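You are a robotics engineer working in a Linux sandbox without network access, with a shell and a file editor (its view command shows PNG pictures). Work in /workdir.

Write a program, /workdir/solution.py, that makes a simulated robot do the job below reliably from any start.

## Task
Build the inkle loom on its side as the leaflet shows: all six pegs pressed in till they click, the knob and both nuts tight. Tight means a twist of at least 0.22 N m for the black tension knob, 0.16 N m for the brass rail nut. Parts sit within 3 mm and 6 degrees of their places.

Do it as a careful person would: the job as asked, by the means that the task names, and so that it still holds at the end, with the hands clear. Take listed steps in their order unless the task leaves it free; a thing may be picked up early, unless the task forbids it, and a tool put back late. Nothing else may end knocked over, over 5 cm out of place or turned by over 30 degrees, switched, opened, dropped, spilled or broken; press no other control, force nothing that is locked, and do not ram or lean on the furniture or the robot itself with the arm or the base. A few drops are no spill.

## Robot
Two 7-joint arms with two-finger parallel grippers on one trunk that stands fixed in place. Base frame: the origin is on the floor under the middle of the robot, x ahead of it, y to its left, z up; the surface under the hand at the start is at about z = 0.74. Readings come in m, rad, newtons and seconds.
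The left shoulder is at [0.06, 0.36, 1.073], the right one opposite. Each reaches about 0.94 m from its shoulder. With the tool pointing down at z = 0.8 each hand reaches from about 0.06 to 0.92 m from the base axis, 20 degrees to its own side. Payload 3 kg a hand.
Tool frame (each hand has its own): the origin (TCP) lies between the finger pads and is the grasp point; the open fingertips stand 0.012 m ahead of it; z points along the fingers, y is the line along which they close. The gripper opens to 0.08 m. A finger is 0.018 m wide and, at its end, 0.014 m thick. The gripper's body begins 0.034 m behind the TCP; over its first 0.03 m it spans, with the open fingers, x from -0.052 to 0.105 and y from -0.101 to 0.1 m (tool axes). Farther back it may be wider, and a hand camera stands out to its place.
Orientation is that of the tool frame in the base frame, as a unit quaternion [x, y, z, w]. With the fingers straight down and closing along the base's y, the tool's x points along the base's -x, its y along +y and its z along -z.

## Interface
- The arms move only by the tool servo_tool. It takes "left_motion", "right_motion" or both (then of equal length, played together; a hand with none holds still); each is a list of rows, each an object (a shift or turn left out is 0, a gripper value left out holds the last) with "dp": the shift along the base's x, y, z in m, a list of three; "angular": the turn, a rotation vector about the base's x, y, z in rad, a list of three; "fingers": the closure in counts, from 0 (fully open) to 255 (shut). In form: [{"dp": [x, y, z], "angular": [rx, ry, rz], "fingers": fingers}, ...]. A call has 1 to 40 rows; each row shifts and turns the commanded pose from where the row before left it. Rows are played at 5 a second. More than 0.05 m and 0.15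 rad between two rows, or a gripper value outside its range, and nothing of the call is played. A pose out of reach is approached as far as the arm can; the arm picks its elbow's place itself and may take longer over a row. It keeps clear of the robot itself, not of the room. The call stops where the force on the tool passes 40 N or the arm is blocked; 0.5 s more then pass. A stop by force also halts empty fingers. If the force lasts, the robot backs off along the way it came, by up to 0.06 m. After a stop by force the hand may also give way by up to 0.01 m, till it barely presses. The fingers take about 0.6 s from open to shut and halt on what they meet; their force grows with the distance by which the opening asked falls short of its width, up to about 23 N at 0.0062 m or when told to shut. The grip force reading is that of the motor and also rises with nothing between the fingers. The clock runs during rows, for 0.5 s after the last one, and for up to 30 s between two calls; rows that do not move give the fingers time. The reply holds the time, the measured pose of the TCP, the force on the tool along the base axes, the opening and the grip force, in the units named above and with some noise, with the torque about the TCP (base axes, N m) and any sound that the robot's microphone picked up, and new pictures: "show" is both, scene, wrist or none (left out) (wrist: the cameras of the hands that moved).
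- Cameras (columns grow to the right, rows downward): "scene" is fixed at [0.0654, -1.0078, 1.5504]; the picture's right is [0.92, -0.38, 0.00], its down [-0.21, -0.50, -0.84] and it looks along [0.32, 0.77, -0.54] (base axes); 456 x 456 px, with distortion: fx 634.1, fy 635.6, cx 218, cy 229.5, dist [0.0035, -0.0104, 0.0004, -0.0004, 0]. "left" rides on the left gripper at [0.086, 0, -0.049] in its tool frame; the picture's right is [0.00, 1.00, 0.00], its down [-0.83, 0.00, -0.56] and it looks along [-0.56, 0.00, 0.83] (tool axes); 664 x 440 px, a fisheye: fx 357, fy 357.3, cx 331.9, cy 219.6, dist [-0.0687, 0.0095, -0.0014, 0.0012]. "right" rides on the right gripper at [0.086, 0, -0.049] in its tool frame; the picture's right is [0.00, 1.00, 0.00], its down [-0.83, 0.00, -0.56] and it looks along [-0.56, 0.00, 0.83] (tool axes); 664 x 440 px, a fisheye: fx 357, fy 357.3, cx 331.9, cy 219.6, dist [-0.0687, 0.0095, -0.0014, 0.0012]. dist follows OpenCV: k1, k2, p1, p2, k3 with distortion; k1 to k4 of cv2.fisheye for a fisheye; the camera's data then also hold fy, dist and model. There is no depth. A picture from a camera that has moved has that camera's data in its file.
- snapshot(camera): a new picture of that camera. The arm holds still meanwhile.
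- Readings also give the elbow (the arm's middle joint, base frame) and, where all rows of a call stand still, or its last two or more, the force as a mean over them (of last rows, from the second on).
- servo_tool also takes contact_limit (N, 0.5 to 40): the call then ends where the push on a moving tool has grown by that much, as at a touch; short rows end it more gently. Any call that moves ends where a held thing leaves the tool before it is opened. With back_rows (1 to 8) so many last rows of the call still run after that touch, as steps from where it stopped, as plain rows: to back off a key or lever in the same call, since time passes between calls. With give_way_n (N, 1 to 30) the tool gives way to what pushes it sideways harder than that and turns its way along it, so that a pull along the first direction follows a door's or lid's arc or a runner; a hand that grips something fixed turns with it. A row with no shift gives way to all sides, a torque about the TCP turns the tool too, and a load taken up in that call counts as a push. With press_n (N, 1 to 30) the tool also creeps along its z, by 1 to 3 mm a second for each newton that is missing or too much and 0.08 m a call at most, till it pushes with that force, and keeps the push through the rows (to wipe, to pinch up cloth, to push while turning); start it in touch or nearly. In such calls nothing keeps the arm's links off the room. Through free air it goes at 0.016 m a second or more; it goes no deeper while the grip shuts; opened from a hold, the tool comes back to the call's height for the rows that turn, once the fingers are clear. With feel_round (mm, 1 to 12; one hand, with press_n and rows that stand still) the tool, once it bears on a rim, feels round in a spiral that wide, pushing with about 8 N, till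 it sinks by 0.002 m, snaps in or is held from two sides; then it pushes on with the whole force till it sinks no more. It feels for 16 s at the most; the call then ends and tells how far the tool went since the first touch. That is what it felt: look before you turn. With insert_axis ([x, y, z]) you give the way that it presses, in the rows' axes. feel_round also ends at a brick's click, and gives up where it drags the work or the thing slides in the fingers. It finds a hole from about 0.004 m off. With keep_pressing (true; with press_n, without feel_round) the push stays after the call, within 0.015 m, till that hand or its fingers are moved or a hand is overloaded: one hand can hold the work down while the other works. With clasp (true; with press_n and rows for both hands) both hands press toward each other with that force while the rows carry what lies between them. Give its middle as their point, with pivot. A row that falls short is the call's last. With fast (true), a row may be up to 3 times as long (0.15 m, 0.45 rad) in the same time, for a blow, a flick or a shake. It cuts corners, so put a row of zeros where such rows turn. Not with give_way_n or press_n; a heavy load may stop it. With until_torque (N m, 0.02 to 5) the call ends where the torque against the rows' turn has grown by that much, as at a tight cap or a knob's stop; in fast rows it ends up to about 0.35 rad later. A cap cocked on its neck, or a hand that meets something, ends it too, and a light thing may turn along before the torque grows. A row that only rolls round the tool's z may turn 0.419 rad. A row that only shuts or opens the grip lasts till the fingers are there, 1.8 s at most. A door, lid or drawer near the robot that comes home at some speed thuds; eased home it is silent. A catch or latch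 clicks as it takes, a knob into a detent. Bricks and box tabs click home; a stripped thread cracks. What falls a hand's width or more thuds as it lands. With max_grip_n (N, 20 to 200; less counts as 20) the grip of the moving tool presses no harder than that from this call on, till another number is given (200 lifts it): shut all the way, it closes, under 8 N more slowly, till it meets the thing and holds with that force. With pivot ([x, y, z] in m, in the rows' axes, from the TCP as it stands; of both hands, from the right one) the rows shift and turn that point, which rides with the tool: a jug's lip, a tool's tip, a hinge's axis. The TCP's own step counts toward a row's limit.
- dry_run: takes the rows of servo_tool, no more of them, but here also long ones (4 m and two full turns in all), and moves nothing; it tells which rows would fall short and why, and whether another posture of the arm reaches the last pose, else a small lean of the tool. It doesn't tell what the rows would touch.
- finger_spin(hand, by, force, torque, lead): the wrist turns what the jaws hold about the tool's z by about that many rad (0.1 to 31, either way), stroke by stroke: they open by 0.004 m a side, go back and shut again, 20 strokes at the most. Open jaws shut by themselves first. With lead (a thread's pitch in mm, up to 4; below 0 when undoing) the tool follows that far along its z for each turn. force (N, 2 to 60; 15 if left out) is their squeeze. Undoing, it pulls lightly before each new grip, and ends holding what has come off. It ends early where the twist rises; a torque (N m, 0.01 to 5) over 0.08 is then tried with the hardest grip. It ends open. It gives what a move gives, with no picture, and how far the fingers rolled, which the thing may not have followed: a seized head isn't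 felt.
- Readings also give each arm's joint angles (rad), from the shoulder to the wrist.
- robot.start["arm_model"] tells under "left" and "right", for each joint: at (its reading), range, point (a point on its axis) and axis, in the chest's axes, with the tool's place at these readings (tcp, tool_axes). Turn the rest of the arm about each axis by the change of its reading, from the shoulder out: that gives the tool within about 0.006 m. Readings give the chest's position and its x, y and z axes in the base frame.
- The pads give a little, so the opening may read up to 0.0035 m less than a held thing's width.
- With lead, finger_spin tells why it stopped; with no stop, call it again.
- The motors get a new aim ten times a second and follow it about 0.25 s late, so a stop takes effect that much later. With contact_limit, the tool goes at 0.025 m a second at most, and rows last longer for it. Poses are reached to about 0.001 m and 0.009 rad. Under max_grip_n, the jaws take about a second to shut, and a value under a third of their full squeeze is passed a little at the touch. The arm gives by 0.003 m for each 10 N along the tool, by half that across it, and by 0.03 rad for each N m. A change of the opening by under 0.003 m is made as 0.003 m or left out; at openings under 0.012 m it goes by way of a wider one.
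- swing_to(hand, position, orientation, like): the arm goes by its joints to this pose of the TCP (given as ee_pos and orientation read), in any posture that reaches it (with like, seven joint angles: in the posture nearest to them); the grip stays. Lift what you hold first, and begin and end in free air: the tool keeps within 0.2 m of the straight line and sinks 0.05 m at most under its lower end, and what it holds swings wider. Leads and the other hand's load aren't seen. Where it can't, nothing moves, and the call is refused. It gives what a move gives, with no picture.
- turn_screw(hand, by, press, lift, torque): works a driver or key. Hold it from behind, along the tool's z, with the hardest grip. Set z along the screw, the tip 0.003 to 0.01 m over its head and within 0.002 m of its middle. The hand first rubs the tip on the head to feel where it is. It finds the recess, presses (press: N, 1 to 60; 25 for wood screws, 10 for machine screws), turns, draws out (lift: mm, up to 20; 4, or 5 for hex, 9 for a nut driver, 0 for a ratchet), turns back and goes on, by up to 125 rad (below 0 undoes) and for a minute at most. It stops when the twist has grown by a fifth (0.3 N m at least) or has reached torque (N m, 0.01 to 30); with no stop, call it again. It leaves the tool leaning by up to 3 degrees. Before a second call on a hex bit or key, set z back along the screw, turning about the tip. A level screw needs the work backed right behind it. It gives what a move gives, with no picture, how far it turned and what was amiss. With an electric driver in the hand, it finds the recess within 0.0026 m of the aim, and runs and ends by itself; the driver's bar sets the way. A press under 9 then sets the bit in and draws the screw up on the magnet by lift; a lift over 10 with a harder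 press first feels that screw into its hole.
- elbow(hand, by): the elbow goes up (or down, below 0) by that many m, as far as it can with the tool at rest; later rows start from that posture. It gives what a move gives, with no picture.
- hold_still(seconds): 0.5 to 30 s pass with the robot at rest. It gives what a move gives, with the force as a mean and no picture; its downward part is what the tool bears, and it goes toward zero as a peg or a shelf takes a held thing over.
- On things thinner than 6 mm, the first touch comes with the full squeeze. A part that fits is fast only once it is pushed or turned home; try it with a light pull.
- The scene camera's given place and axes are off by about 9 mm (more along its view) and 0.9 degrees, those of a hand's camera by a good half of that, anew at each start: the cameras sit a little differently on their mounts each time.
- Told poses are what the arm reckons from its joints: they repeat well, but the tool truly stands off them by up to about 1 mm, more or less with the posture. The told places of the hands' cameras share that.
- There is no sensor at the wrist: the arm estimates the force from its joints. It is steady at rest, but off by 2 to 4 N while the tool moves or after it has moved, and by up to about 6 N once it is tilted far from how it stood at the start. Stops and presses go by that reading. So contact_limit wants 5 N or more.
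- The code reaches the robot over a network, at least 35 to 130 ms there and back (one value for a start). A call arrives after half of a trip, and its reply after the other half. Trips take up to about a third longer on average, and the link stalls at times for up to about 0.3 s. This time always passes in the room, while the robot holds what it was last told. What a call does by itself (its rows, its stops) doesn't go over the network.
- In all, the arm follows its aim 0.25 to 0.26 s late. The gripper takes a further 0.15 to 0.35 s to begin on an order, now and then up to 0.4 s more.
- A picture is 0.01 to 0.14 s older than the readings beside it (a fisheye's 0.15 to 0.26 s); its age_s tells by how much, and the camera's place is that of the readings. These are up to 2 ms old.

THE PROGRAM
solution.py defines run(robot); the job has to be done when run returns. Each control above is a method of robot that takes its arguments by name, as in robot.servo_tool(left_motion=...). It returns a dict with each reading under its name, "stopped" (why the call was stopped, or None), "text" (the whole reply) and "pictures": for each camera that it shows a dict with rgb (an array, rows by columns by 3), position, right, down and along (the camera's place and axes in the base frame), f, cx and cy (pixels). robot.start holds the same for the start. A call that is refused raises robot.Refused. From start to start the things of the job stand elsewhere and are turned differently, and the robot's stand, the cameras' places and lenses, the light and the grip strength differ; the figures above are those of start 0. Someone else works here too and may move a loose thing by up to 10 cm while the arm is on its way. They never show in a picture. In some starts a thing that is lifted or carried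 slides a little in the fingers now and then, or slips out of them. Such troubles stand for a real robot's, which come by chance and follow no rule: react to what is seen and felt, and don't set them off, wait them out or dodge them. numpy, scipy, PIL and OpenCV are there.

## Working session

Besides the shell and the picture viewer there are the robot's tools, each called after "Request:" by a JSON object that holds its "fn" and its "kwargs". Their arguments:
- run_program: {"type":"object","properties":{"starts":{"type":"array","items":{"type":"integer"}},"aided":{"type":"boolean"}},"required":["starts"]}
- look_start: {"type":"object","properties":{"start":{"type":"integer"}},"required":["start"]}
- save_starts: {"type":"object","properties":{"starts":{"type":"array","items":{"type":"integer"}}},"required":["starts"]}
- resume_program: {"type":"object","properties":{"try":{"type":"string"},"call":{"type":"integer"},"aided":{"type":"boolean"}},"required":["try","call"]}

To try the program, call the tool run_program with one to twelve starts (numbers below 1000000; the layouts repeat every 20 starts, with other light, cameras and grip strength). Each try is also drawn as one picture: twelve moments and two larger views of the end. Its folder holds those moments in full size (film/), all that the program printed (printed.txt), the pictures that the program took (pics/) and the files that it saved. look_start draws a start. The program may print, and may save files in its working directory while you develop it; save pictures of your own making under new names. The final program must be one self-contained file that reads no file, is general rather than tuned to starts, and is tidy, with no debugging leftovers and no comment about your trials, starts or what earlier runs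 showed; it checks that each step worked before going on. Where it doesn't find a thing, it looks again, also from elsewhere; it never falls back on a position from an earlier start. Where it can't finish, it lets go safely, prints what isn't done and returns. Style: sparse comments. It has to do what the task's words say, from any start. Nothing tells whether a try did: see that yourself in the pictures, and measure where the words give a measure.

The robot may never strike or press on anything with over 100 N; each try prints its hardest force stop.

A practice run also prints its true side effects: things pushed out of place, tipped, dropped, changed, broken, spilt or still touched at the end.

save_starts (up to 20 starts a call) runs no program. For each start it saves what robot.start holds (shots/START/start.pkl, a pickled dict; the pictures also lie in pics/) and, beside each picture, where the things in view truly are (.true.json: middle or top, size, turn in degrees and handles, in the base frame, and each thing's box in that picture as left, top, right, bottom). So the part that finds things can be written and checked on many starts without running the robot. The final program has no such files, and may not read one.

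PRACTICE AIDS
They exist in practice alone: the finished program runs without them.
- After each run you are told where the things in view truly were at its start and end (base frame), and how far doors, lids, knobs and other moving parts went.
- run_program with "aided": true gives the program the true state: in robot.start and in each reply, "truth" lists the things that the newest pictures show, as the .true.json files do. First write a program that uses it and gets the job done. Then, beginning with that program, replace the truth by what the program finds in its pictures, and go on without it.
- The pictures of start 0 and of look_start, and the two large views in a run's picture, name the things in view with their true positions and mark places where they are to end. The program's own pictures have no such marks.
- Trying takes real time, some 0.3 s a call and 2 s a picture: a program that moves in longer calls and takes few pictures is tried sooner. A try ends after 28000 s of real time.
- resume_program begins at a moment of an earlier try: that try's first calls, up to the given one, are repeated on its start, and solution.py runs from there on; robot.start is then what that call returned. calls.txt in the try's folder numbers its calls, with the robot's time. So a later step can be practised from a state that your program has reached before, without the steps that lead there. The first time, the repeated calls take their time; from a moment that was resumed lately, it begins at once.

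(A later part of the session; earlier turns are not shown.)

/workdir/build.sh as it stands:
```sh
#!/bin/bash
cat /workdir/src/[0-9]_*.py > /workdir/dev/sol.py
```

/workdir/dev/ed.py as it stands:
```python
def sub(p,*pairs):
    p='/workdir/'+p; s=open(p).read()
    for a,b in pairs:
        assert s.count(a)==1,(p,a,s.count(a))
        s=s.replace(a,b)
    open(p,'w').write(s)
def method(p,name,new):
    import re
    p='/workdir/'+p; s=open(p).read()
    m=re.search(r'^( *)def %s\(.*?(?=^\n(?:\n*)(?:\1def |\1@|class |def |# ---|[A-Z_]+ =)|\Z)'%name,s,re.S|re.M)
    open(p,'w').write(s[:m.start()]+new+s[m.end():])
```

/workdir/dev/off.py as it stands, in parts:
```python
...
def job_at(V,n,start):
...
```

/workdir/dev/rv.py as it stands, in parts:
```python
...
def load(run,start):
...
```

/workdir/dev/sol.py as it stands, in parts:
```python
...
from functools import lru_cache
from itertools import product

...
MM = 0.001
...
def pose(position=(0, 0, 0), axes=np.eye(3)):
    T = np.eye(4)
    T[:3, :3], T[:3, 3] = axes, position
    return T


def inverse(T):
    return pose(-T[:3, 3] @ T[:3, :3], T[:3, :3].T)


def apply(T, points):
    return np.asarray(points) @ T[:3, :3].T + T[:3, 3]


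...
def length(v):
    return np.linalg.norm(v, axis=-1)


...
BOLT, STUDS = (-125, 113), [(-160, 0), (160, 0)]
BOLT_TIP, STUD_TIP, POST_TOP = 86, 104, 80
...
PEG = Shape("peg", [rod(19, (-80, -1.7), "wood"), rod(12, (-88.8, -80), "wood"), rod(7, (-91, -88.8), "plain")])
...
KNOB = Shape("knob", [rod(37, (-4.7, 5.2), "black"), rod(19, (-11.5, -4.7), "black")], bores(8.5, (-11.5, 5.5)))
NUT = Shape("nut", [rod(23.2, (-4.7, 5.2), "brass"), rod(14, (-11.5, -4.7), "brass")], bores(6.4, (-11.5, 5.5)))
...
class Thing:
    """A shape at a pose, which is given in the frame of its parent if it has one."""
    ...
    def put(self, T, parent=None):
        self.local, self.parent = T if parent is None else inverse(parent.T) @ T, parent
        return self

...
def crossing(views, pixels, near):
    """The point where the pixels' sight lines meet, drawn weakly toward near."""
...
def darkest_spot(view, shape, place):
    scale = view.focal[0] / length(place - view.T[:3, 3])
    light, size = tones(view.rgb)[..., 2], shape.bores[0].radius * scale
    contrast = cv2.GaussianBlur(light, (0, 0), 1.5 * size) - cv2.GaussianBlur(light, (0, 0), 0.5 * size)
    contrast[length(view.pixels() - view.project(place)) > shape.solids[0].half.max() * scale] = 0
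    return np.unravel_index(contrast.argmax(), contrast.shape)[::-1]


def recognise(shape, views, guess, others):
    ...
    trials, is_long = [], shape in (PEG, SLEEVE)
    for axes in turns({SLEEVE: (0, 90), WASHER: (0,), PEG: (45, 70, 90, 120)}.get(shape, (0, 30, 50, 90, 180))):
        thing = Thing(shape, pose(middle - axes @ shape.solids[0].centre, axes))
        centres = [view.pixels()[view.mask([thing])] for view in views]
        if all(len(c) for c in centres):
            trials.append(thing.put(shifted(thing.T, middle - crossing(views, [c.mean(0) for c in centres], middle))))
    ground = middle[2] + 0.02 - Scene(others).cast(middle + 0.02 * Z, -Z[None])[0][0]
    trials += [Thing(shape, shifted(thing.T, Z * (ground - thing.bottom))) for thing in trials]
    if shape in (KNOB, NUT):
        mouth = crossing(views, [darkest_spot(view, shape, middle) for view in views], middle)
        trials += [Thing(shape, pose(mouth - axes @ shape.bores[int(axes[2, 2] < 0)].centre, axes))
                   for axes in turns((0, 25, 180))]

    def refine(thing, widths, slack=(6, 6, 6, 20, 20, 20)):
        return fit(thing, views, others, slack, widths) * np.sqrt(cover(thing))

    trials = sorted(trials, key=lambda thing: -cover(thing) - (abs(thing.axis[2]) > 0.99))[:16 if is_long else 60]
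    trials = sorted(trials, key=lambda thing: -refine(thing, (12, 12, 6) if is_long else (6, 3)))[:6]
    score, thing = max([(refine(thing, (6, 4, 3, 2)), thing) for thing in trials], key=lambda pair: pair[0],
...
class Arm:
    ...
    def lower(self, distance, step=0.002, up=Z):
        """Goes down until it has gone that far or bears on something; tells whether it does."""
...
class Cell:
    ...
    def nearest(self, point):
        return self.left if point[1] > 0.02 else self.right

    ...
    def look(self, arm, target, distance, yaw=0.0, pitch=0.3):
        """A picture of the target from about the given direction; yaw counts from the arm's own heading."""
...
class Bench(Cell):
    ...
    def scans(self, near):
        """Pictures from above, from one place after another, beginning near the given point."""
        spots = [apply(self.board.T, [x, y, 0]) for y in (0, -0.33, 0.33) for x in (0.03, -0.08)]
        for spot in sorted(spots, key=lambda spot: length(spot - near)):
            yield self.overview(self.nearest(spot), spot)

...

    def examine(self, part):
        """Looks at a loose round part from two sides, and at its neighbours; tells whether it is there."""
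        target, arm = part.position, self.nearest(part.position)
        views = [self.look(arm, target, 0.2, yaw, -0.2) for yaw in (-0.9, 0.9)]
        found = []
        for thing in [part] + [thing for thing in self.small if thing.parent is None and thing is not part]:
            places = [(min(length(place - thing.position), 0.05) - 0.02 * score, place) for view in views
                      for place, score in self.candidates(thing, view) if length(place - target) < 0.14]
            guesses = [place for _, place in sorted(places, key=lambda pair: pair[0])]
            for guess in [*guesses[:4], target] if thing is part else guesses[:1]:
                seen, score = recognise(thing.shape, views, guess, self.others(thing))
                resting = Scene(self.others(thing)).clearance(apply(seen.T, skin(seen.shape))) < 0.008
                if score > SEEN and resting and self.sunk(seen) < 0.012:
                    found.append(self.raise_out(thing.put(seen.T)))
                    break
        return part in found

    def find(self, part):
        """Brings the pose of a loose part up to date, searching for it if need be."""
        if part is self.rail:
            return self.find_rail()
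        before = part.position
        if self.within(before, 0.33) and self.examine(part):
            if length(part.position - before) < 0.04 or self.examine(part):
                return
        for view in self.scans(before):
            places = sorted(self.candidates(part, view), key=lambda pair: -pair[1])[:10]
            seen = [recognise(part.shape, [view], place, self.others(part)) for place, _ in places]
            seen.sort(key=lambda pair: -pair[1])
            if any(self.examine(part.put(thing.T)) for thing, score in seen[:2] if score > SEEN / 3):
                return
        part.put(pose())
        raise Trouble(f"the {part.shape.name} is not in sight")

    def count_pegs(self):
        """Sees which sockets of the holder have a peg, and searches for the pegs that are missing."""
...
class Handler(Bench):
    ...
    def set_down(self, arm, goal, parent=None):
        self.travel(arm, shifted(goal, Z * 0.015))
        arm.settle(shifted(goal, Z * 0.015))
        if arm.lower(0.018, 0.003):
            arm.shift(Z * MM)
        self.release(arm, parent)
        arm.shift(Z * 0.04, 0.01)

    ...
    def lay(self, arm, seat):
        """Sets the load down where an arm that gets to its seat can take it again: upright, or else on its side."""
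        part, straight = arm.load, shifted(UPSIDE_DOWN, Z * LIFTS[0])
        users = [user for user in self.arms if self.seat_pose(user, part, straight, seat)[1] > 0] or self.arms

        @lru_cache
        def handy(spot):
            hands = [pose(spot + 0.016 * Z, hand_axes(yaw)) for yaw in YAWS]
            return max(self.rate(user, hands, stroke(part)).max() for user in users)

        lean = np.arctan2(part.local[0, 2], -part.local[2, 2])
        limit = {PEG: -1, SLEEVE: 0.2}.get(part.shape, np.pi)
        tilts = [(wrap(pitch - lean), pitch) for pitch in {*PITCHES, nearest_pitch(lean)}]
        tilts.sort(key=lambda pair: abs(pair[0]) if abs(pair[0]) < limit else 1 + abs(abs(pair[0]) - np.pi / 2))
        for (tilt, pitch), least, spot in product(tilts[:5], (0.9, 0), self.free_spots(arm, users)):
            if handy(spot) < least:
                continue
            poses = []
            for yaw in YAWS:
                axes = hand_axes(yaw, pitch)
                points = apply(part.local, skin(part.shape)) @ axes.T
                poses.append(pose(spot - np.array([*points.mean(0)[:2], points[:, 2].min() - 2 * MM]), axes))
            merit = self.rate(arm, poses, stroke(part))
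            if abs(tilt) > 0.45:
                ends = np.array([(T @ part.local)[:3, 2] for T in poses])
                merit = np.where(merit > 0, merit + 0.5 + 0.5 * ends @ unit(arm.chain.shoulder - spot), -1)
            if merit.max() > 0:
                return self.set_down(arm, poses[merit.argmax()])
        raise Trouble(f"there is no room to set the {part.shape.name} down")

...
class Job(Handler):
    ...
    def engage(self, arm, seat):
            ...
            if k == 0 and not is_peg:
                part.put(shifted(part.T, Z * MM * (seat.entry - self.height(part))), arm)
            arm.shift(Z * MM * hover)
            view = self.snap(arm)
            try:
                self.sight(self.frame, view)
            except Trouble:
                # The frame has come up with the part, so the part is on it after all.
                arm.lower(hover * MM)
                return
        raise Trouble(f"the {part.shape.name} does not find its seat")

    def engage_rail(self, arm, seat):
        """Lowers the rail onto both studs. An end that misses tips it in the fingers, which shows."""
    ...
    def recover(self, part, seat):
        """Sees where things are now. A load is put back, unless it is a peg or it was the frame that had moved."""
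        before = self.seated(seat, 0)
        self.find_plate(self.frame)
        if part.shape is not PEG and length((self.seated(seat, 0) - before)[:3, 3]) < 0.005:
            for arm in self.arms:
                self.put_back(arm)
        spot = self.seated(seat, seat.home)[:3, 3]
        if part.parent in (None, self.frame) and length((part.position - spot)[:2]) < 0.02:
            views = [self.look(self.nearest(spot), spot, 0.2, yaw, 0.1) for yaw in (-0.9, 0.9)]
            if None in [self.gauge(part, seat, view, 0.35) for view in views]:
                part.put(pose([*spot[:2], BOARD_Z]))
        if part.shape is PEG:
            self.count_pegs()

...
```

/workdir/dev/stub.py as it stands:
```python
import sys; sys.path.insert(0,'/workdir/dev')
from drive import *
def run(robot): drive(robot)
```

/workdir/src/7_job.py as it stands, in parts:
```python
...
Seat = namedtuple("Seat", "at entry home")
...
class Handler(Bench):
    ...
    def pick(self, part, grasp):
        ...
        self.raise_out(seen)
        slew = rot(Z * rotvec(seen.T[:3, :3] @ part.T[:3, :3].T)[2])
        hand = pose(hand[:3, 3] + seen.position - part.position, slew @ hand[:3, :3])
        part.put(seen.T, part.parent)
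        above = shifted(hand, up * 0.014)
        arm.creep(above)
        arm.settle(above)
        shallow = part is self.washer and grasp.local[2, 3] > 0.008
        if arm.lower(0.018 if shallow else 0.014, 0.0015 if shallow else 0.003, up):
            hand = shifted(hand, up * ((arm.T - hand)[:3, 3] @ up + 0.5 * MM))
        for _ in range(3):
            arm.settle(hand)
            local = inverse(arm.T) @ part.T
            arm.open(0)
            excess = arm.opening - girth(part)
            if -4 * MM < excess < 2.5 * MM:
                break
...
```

View /workdir/dev/a.png

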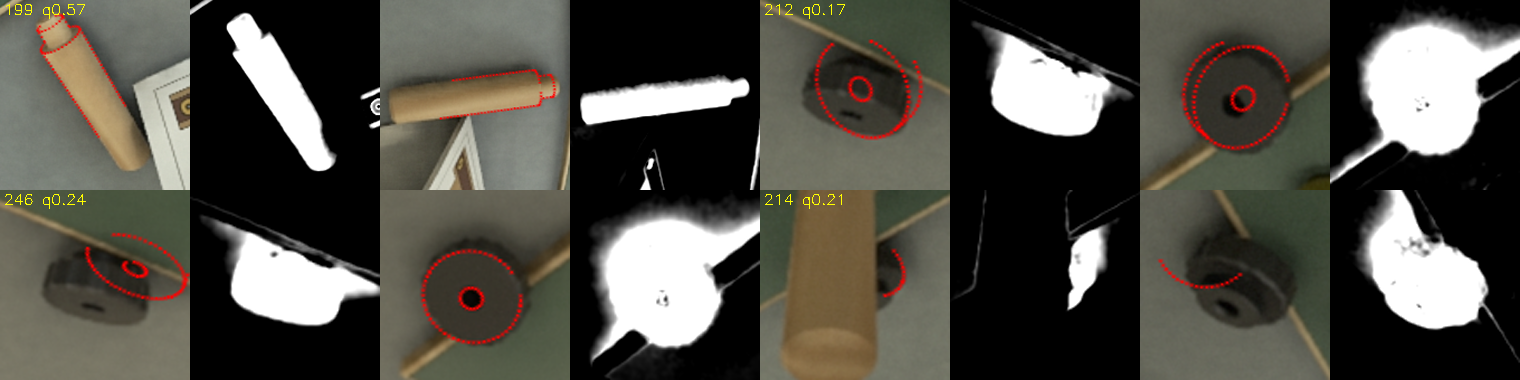

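```bash
cd /workdir/dev; cat > e1.py <<'E'
from ed import *
sub('src/1_base.py',("from itertools import product","from itertools import combinations, cycle, product"))
sub('src/3_vision.py',
("""    if shape in (KNOB, NUT):
        mouth = crossing(views, [darkest_spot(view, shape, middle) for view in views], middle)
""","""    for pair in combinations(views, min(2, len(views))) if shape in (KNOB, NUT) else ():
        mouth = crossing(pair, [darkest_spot(view, shape, middle) for view in pair], middle)
"""))
sub('src/6_bench.py',
('''    def examine(self, part):
        """Looks at a loose round part from two sides, and at its neighbours; tells whether it is there."""
        target, arm = part.position, self.nearest(part.position)
        views = [self.look(arm, target, 0.2, yaw, -0.2) for yaw in (-0.9, 0.9)]
''','''    def examine(self, part, turn=0.0):
        """Looks at a loose round part and its neighbours from two sides and from above; tells whether it is there."""
        target, arm = apply(part.T, part.shape.solids[0].centre), self.nearest(part.position)
        views = [self.look(arm, target, 0.2, turn + yaw, pitch) for yaw, pitch in ((-0.9, -0.2), (0, 0.5), (0.9, -0.2))]
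'''),
("""        for view in self.scans(before):
""","""        for view, turn in zip(self.scans(before), cycle((0.7, 0, -0.7))):
"""),
("self.examine(part.put(thing.T)) for","self.examine(part.put(thing.T), turn) for"))
sub('src/7_job.py',
("""                arm.lower(hover * MM)
                return
        raise""","""                arm.lower(hover * MM)
                return
        if is_peg:
            self.lay(arm, seat)
        raise"""),
("""        if part.shape is PEG:
            self.count_pegs()""","""        if part.shape is PEG and part.parent not in self.arms:
            self.count_pegs()"""))
E
python3 e1.py; ../build.sh; awk 'length>120' sol.py; grep -n "def examine" -A22 sol.py; cat drive.py
```

```text
1082:    def examine(self, part, turn=0.0):
1083-        """Looks at a loose round part and its neighbours from two sides and from above; tells whether it is there."""
1084-        target, arm = apply(part.T, part.shape.solids[0].centre), self.nearest(part.position)
1085-        views = [self.look(arm, target, 0.2, turn + yaw, pitch) for yaw, pitch in ((-0.9, -0.2), (0, 0.5), (0.9, -0.2))]
1086-        found = []
1087-        for thing in [part] + [thing for thing in self.small if thing.parent is None and thing is not part]:
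1088-            places = [(min(length(place - thing.position), 0.05) - 0.02 * score, place) for view in views
1089-                      for place, score in self.candidates(thing, view) if length(place - target) < 0.14]
1090-            guesses = [place for _, place in sorted(places, key=lambda pair: pair[0])]
1091-            for guess in [*guesses[:4], target] if thing is part else guesses[:1]:
1092-                seen, score = recognise(thing.shape, views, guess, self.others(thing))
1093-                resting = Scene(self.others(thing)).clearance(apply(seen.T, skin(seen.shape))) < 0.008
1094-                if score > SEEN and resting and self.sunk(seen) < 0.012:
1095-                    found.append(self.raise_out(thing.put(seen.T)))
1096-                    break
1097-        return part in found
1098-
1099-    def find(self, part):
1100-        """Brings the pose of a loose part up to date, searching for it if need be."""
1101-        if part is self.rail:
1102-            return self.find_rail()
1103-        before = part.position
1104-        if self.within(before, 0.33) and self.examine(part):
import sys,os,pickle,time,traceback,json; sys.path.insert(0,'/workdir/dev')
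import numpy as np, sol
from sol import *
np.set_printoptions(precision=1,suppress=True,linewidth=200)
LOG=open('log.txt','w',buffering=1)
def log(*a): print(*a,file=LOG)
S={'depth':0,'n':0,'pic':0,'truth':[],'job':None}
NAMES={'peg':'warp peg','washer':'steel loom washer','sleeve':'dark tension sleeve','knob':'black tension knob','nut':'brass rail nut','rail':'dark side rail','frame':'loom frame','holder':'warp peg holder'}
MID={'peg':(0,0,-45.5),'knob':(0,0,-3),'nut':(0,0,-3),'frame':(0,71,42.5),'holder':(0,0,-9)}
def err(t):
    c=apply(t.T,np.array(MID.get(t.shape.name,(0,0,0)))*MM)
    L=[x for x in S['truth'] if x['name']==NAMES.get(t.shape.name)]
    if not L: return ''
    x=min(L,key=lambda x:length(c-x['centre']))
    return 'err%s tilt %.1f/%s'%((c-x['centre'])*1000,np.degrees(angle(t.axis,Z)),x['tilt'])
class Spy:
    def __init__(s,robot): s.r=robot; s.start=robot.start; s.Refused=robot.Refused
    def __getattr__(s,n):
        def f(**k):
            r=getattr(s.r,n)(**k); S['n']+=1
            if n=='snapshot': S['picture']=r['pictures'][k['camera']]; S['truth']=r.get('truth') or []; S['pic']+=1
            ind=' '*S['depth']
            if n=='dry_run':
                if 'fall short' in r['text']: log(ind,'DRY',r['text'][:200])
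                return r
            h=k.get('hand') or ('left' if 'left_motion' in k else 'right')
            extra=[l for l in r['text'].split('\n') if l.startswith(('heard','fingers rolled','strokes'))]
            shut=k.get(h+'_motion',[{}])[0].get('fingers')==255
            if n!='snapshot' and (shut or r.get('stopped') or extra or S.get('loud')):
                log(ind,'#%d'%S['n'],n,h,np.array(r[h+'_ee_pos'])*1000,'F',r[h+'_wrist_force'],'Tz',r[h+'_torque'][2],'w',r[h+'_width'],(r['stopped'] or '').replace('the force on the tool changed by as much as was asked','touch')[:70].split(';')[0],*extra)
            return r
        return f
def short(a):
    if isinstance(a,Thing): return a.shape.name
    if isinstance(a,Arm): return a.side
    if isinstance(a,Grasp): return '%s yaw%.2f pitch%.2f lean%.2f local%s m%.2f'%(a.arm.side,heading(np.cross(a.hand[:3,1],Z)),np.arcsin(a.hand[2,0]),a.lean,a.local[:3,3]*1000,a.merit)
    if isinstance(a,Seat): return str(a.at)
    if isinstance(a,(float,np.floating)): return '%.3f'%a
    if isinstance(a,(bool,np.bool_,int)): return str(a)
    return ''
def spy_on(cls,name,loud=False):
    if not hasattr(cls,name): return
    orig=getattr(cls,name)
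    def f(self,*a,**k):
        log(' '*S['depth']+name,*[x for x in map(short,a) if x],'[#%d p%d t%d]'%(S['n'],S['pic'],S['job'].left.readings['t'])); S['depth']+=1; was=S.get('loud'); S['loud']=loud or was
        try:
            r=orig(self,*a,**k)
            if r is not None and short(r) and not isinstance(r,Arm): log(' '*S['depth']+'->',short(r))
            return r
        except Trouble as e:
            if not getattr(e,'told',0): log(' '*S['depth']+'TROUBLE',e,'[#%d p%d]'%(S['n'],S['pic'])); e.told=1
            raise
        finally: S['depth']-=1; S['loud']=was
    setattr(cls,name,f)
def spy_fit(name):
    orig=getattr(sol,name)
    def f(thing,*a,**k):
        if S.get('infit'): return orig(thing,*a,**k)
        S['infit']=1; before=None if name=='recognise' else thing.T.copy()
        try: r=orig(thing,*a,**k)
        finally: S['infit']=0
        if name=='recognise': log(' '*S['depth']+'recognise',thing.name,'q%.2f'%r[1],r[0].position*1000,err(r[0]))
        elif length(thing.position-before[:3,3])<1e-6: log(' '*S['depth']+'q',thing.shape.name,'%.2f'%r)
        else: log(' '*S['depth']+name,thing.shape.name,'q%.2f'%r,'moved',(thing.position-before[:3,3])*1000,'turn',np.degrees(rotvec(thing.T[:3,:3]@before[:3,:3].T)) if name=='fit' else np.degrees(thing.axis[:2]),err(thing),'p%d'%S['pic'])
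        return r
    setattr(sol,name,f)
for n in ('fit','fit_best','recognise'): spy_fit(n)
for n in 'survey calibrate match find_plate examine find fetch pick lay set_down engage gauge straddle press_in slip_on screw_on recover fetch_rail mount_rail find_rail count_pegs engage_rail tighten make_room slide sight_peg'.split(): spy_on(Job,n)
spy_on(Arm,'press',True); spy_on(Arm,'swing')
cross0=Cell.cross
def cross(self,arm,goal):
    cross0(self,arm,goal); q=arm.read('joint angles'); d=q-arm.chain.solve([arm.T])[0][0]
    gap=self.obstacles().distances(arm.chain.forearm(q[None])[:,0]).min()
    if abs(d).max()>0.6 or gap<0.085: log(' '*S['depth']+'posture',arm.side,q,'off',d,'gap %.3f'%gap)
Cell.cross=cross
VIEWS=[]
snap0=Cell.snap
def snap(self,arm):
    v=snap0(self,arm)
    VIEWS.append(dict(n=S['pic'],picture=dict(S['picture'],rgb=cv2.imencode('.png',S['picture']['rgb'])[1]),T=v.fingers.T,opening=arm.opening,side=arm.side,truth=S['truth'],things=[(t.shape.name,t.T.copy(),t is arm.load) for t in self.things]))
    return v
Cell.snap=snap
def drive(robot,only=None,body=None):
    t0=time.time(); job=S['job']=Job(Spy(robot))
    if only:
        steps0=job.steps; job.steps=lambda:[steps0()[k] for k in only]
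    try: (body or Job.build)(job)
    except Trouble as e: log('FAILED',e); print('FAILED')
    except Exception: log(traceback.format_exc()); print(traceback.format_exc()[-300:])
    pickle.dump(dict(views=VIEWS,lens={a.side:(a.lens.error,a.lens.grey) for a in job.arms}),open('views.pkl','wb'))
    log('END real %d s cpu %d s calls %d pics %d'%(time.time()-t0,time.process_time(),S['n'],S['pic']))
```

```bash
cd /workdir/dev; cat > e1.py <<'E'
from ed import *
sub('src/6_bench.py',("target, arm = apply(part.T, part.shape.solids[0].centre), self.nearest(part.position)","target, arm = part.position, self.nearest(part.position)"))
E
python3 e1.py; ../build.sh; grep -n -B22 -A25 "no room to set" ../runs/032_start119/log.txt | cut -c1-190; echo ======; grep -n -B22 -A6 "missed the washer" ../runs/032_start114/log.txt | cut -c1-190; cat off.py
```

```text
376-   examine nut [#788 p91 t1254]
377-    recognise nut q0.65 [ 416.  -425.7  745.2] err[-0.   0.3  0.2] tilt 180.0/180
378-    -> True
379-  pick nut right yaw2.36 pitch-0.55 lean2.59 local[6.  0.  9.8] m-0.41 [#799 p93 t1270]
380-   fit nut q0.60 moved [-0.1 -0.3  0.4] turn [0. 0. 0.] err[-0.1  0.1  0.6] tilt 180.0/180 p95
381-   q nut 0.68
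382-   q nut 0.57
383-    #822 servo_tool right [ 416.  -426.1  757. ] F [-1.9, 0.7, 0.2] Tz -0.09 w 0.0226 
384-  lay right (160, 0) [#823 p95 t1301]
385-   set_down right [#823 p95 t1301]
386-     #834 servo_tool right [ 593.5 -293.5  764.4] F [-0.8, 1.0, 1.5] Tz -0.16 w 0.0226 stopped in row 7 (right hand): touch
387-     #835 servo_tool right [ 593.2 -293.3  764.4] F [-0.9, 1.2, 1.1] Tz -0.14 w 0.0226 stopped in row 1 (right hand): touch
388-  find nut [#838 p95 t1337]
389-   examine nut [#838 p95 t1337]
390-    recognise nut q0.72 [ 593.  -292.8  762.5] err[ 0.4  0.6 -0.2] tilt 55.3/57
391-    -> True
392-  pick nut right yaw-0.26 pitch-0.40 lean0.57 local[1.6 0.  3.7] m-0.00 [#850 p97 t1352]
393-   fit nut q0.79 moved [-0.3  0.1  0.2] turn [-0.4 -0.8 -0.3] err[ 0.1  0.7 -0. ] tilt 56.2/57 p99
394-   q nut 0.74
395-   q nut 0.85
396-    #873 servo_tool right [ 592.7 -292.4  766.3] F [1.1, 0.3, 2.8] Tz 0.06 w 0.0228 
397-  lay right (160, 0) [#874 p99 t1382]
398:   TROUBLE there is no room to set the nut down [#874 p99]
399-recover nut (160, 0) [#874 p99 t1382]
400- find_plate frame [#874 p99 t1382]
401-  match frame [#880 p100 t1416]
402-   fit frame q0.67 moved [ 2.9 -1.   0.1] turn [-0.  -0.   1.8] err[ 0.7  0.7 -0.4] tilt 0.0/0 p100
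403-   -> True
404- set_down right [#880 p100 t1416]
405-   #891 servo_tool right [ 592.3 -292.3  765.6] F [0.5, 0.3, 3.9] Tz 0.03 w 0.0228 stopped in row 7 (right hand): touch
406-   #892 servo_tool right [ 592.2 -292.2  765.6] F [0.4, 0.3, 4.0] Tz 0.04 w 0.0228 stopped in row 1 (right hand): touch
407-screw_on nut (160, 0) [#895 p100 t1439]
408- fetch nut (160, 0) [#895 p100 t1439]
409-  find nut [#895 p100 t1439]
410-   examine nut [#895 p100 t1439]
411-    recognise nut q0.73 [ 592.5 -291.7  762.2] err[-0.1  0.7 -0.4] tilt 56.4/57
412-    -> True
413-  pick nut right yaw-0.26 pitch-0.40 lean0.58 local[1.6 0.  3.7] m-0.03 [#907 p102 t1452]
414-   fit nut q0.81 moved [-0.1  0.1 -0. ] turn [-0.2 -1.3  0.2] err[-0.1  0.8 -0.4] tilt 57.7/57 p104
415-   q nut 0.74
416-   q nut 0.86
417-    #925 servo_tool right [ 592.7 -291.5  766.6] F [1.4, 0.8, 2.6] Tz -0.04 w 0.0228 
418-  lay right (160, 0) [#926 p104 t1478]
419-   set_down right [#926 p104 t1478]
420-     #934 servo_tool right [ 587.6 -351.2  764.6] F [-1.8, 0.2, 2.3] Tz -0.2 w 0.0228 stopped in row 7 (right hand): touch
421-     #935 servo_tool right [ 587.6 -351.1  764.6] F [-2.2, 0.3, 2.3] Tz -0.21 w 0.0228 stopped in row 1 (right hand): touch
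422-  find nut [#938 p104 t1512]
423-   examine nut [#938 p104 t1512]
======
183-    #412 servo_tool left [551.5   9.1 847.3] F [0.0, 5.0, 8.5] Tz -0.12 w 0.018 
184-    #413 servo_tool left [551.7   9.1 846.6] F [0.2, 4.6, 10.5] Tz -0.09 w 0.018 
185-    #414 servo_tool left [551.5   9.1 843.6] F [1.4, 4.5, 6.8] Tz -0.06 w 0.018 
186-    #415 servo_tool left [551.6   9.1 842.2] F [0.5, 3.9, 8.2] Tz -0.05 w 0.018  heard: snap
187-    #416 servo_tool left [550.7   9.4 842.2] F [2.3, 2.0, -0.9] Tz -0.06 w 0.018 
188-   -> 0.006
189-slip_on washer (-125, 113) [#418 p40 t467]
190- fetch washer (-125, 113) [#418 p40 t467]
191-  find washer [#418 p40 t467]
192-   examine washer [#418 p40 t467]
193-    recognise washer q0.49 [ 532.4 -276.7  758.4] err[-0.6 -0.7  0.4] tilt 0.0/0
194-    recognise sleeve q0.02 [ 515.3 -147.8  776. ] err[-202.7  167.2   -9. ] tilt 90.0/0
195-    recognise knob q0.56 [ 648.8 -294.5  761.3] err[-0.2 -0.5  0.3] tilt 0.0/0
196-    recognise nut q0.76 [ 577.2 -370.8  761.3] err[-0.8 -0.8  0.3] tilt 0.0/0
197-    -> True
198-  pick washer right yaw0.79 pitch0.00 lean-0.00 local[ 0.  0. 13.] m-0.61 [#433 p42 t487]
199-   fit washer q0.52 moved [-0.3  0.   0.2] turn [-0. -0. -0.] err[-0.9 -0.7  0.6] tilt 0.0/0 p44
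200-   q washer 0.54
201-   q washer 0.52
202-    #455 servo_tool right [ 532.1 -276.3  772.3] F [-1.3, -0.2, 4.1] Tz 0.01 w 0.0 
203-    #463 servo_tool right [ 532.  -275.8  770.9] F [-1.7, -1.7, 0.2] Tz 0.06 w 0.0 
204-    #470 servo_tool right [ 532.3 -276.6  769.7] F [-0.7, -0.9, -0.1] Tz 0.12 w 0.0 
205:   TROUBLE the fingers missed the washer [#471 p44]
206-recover washer (-125, 113) [#471 p44 t538]
207- find_plate frame [#471 p44 t538]
208-  match frame [#477 p45 t544]
209-   fit frame q0.67 moved [1.3 0.1 0. ] turn [-0.  -0.  -0.8] err[ 0.3 -1.4 -0.5] tilt 0.0/0 p45
210-   -> True
211-slip_on washer (-125, 113) [#477 p45 t544]
from rv import *
class Fake:
    class Refused(Exception): pass
    def __init__(s,start): s.start=pickle.load(open(f'/workdir/shots/{int(start)%20}/start.pkl','rb'))
def job_at(V,n,start):
    j=Job(Fake(start)); v=V[n]
    j.board.put(v.things[0].T)
    old=[t for t in v.things if t.shape.name not in ('floor','rests','leaflet')]
    for t,s in zip(j.things[3:],old): t.put(s.T)
    for t in j.things[5:]:
        if t.position[2]>0.8 and Scene([Thing(LOOM,j.frame.T)]).distances(t.position[None]).min()<0: t.put(t.T,j.frame)
    return j
```

```bash
cd /workdir/dev; cat > e1.py <<'E'
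from ed import *
sub('src/7_job.py',("0.0015 if shallow else 0.003, up):","0.0015 if shallow else 0.003, up) or shallow:"))
E
python3 e1.py; ../build.sh; cat > t29.py <<'E'
from off import *
np.set_printoptions(precision=2,suppress=True,linewidth=200)
V=load(32,119); j=job_at(V,100,119)
v=V[100]; print([(t.shape.name,t.position) for t in v.held])
nut=min(j.nuts,key=lambda t:length(t.position-v.held[0].position))
arm=j.right; local=inverse(v.fingers.T)@nut.T; nut.local,nut.parent=local,arm; arm.load=nut; print(local)
j.taken_from=Thing(NUT,pose([0.593,-0.2928,0.7625]))
j.set_down=lambda arm,goal,parent=None: print('set_down',goal)
r0=j.rate
def rate(arm,poses,*a):
    m=r0(arm,poses,*a); print(arm.side,poses[0][:3,3],'pitch %.2f'%np.arcsin(poses[0][2,0]),m.max().round(2)); return m
j.rate=rate
try: j.lay(arm,Seat(STUDS[1],STUD_TIP+11.5,POST_TOP+23.5))
except Trouble as e: print(e)
E
python3 t29.py | awk 'NR<14 || NR%12==0' | head -50
```

```text
[('nut', array([ 0.41, -0.02,  1.06]))]
[[ 0.81  0.21  0.55  0.  ]
 [ 0.25 -0.97  0.   -0.  ]
 [ 0.53  0.14 -0.84  0.  ]
 [ 0.    0.    0.    1.  ]]
left [ 0.42 -0.17  0.88] pitch 0.00 0.97
right [ 0.42 -0.17  0.88] pitch 0.00 0.61
left [ 0.56 -0.35  0.76] pitch 0.00 -1.0
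right [ 0.56 -0.35  0.76] pitch 0.00 1.29
right [ 0.57 -0.35  0.76] pitch 0.58 -1.0
left [ 0.52 -0.35  0.76] pitch 0.00 -1.0
right [ 0.52 -0.35  0.76] pitch 0.00 1.16
right [ 0.53 -0.35  0.76] pitch 0.58 -1.0
right [ 0.56 -0.25  0.76] pitch 0.00 1.3
right [ 0.58 -0.07  0.76] pitch 0.00 0.88
right [ 0.47 -0.33  0.76] pitch 0.58 -1.0
right [ 0.48 -0.29  0.76] pitch 0.00 1.05
right [0.5  0.17 0.76] pitch 0.00 -1.0
right [ 0.53 -0.35  0.76] pitch 0.58 -1.0
right [ 0.47 -0.33  0.76] pitch 0.58 -1.0
right [ 0.53 -0.27  0.76] pitch 0.65 -1.0
right [ 0.57 -0.31  0.76] pitch 0.65 -1.0
right [ 0.59 -0.09  0.76] pitch 0.65 -1.0
right [ 0.61 -0.25  0.77] pitch 0.50 -1.0
right [ 0.57 -0.25  0.77] pitch 0.50 -1.0
right [ 0.49 -0.29  0.77] pitch 0.50 -1.0
right [ 0.61 -0.27  0.76] pitch 0.78 -1.0
right [ 0.45 -0.35  0.76] pitch 0.78 -1.0
right [ 0.57 -0.35  0.76] pitch 0.90 -1.0
right [ 0.47 -0.33  0.76] pitch 0.90 -1.0
right [ 0.59 -0.07  0.76] pitch 0.90 -1.0
```

```bash
cd /workdir/dev; cat > e1.py <<'E'
from ed import *
sub('src/7_job.py',("points[:, 2].min() - 2 * MM]), axes))","points[:, 2].min() - 3.5 * MM]), axes))"),
("if arm.lower(0.018, 0.003):","if arm.lower(0.0195, 0.003):"))
E
python3 e1.py; ../build.sh; python3 t29.py | tail -6; awk 'length>120' sol.py; cp stub.py ../solution.py
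```

```text
right [ 0.47 -0.31  0.77] pitch 0.58 -1.0
right [ 0.57 -0.35  0.77] pitch 0.65 1.3
set_down [[-0.8   0.   -0.61  0.57]
 [ 0.    1.    0.   -0.35]
 [ 0.61  0.   -0.8   0.77]
 [ 0.    0.    0.    1.  ]]
```

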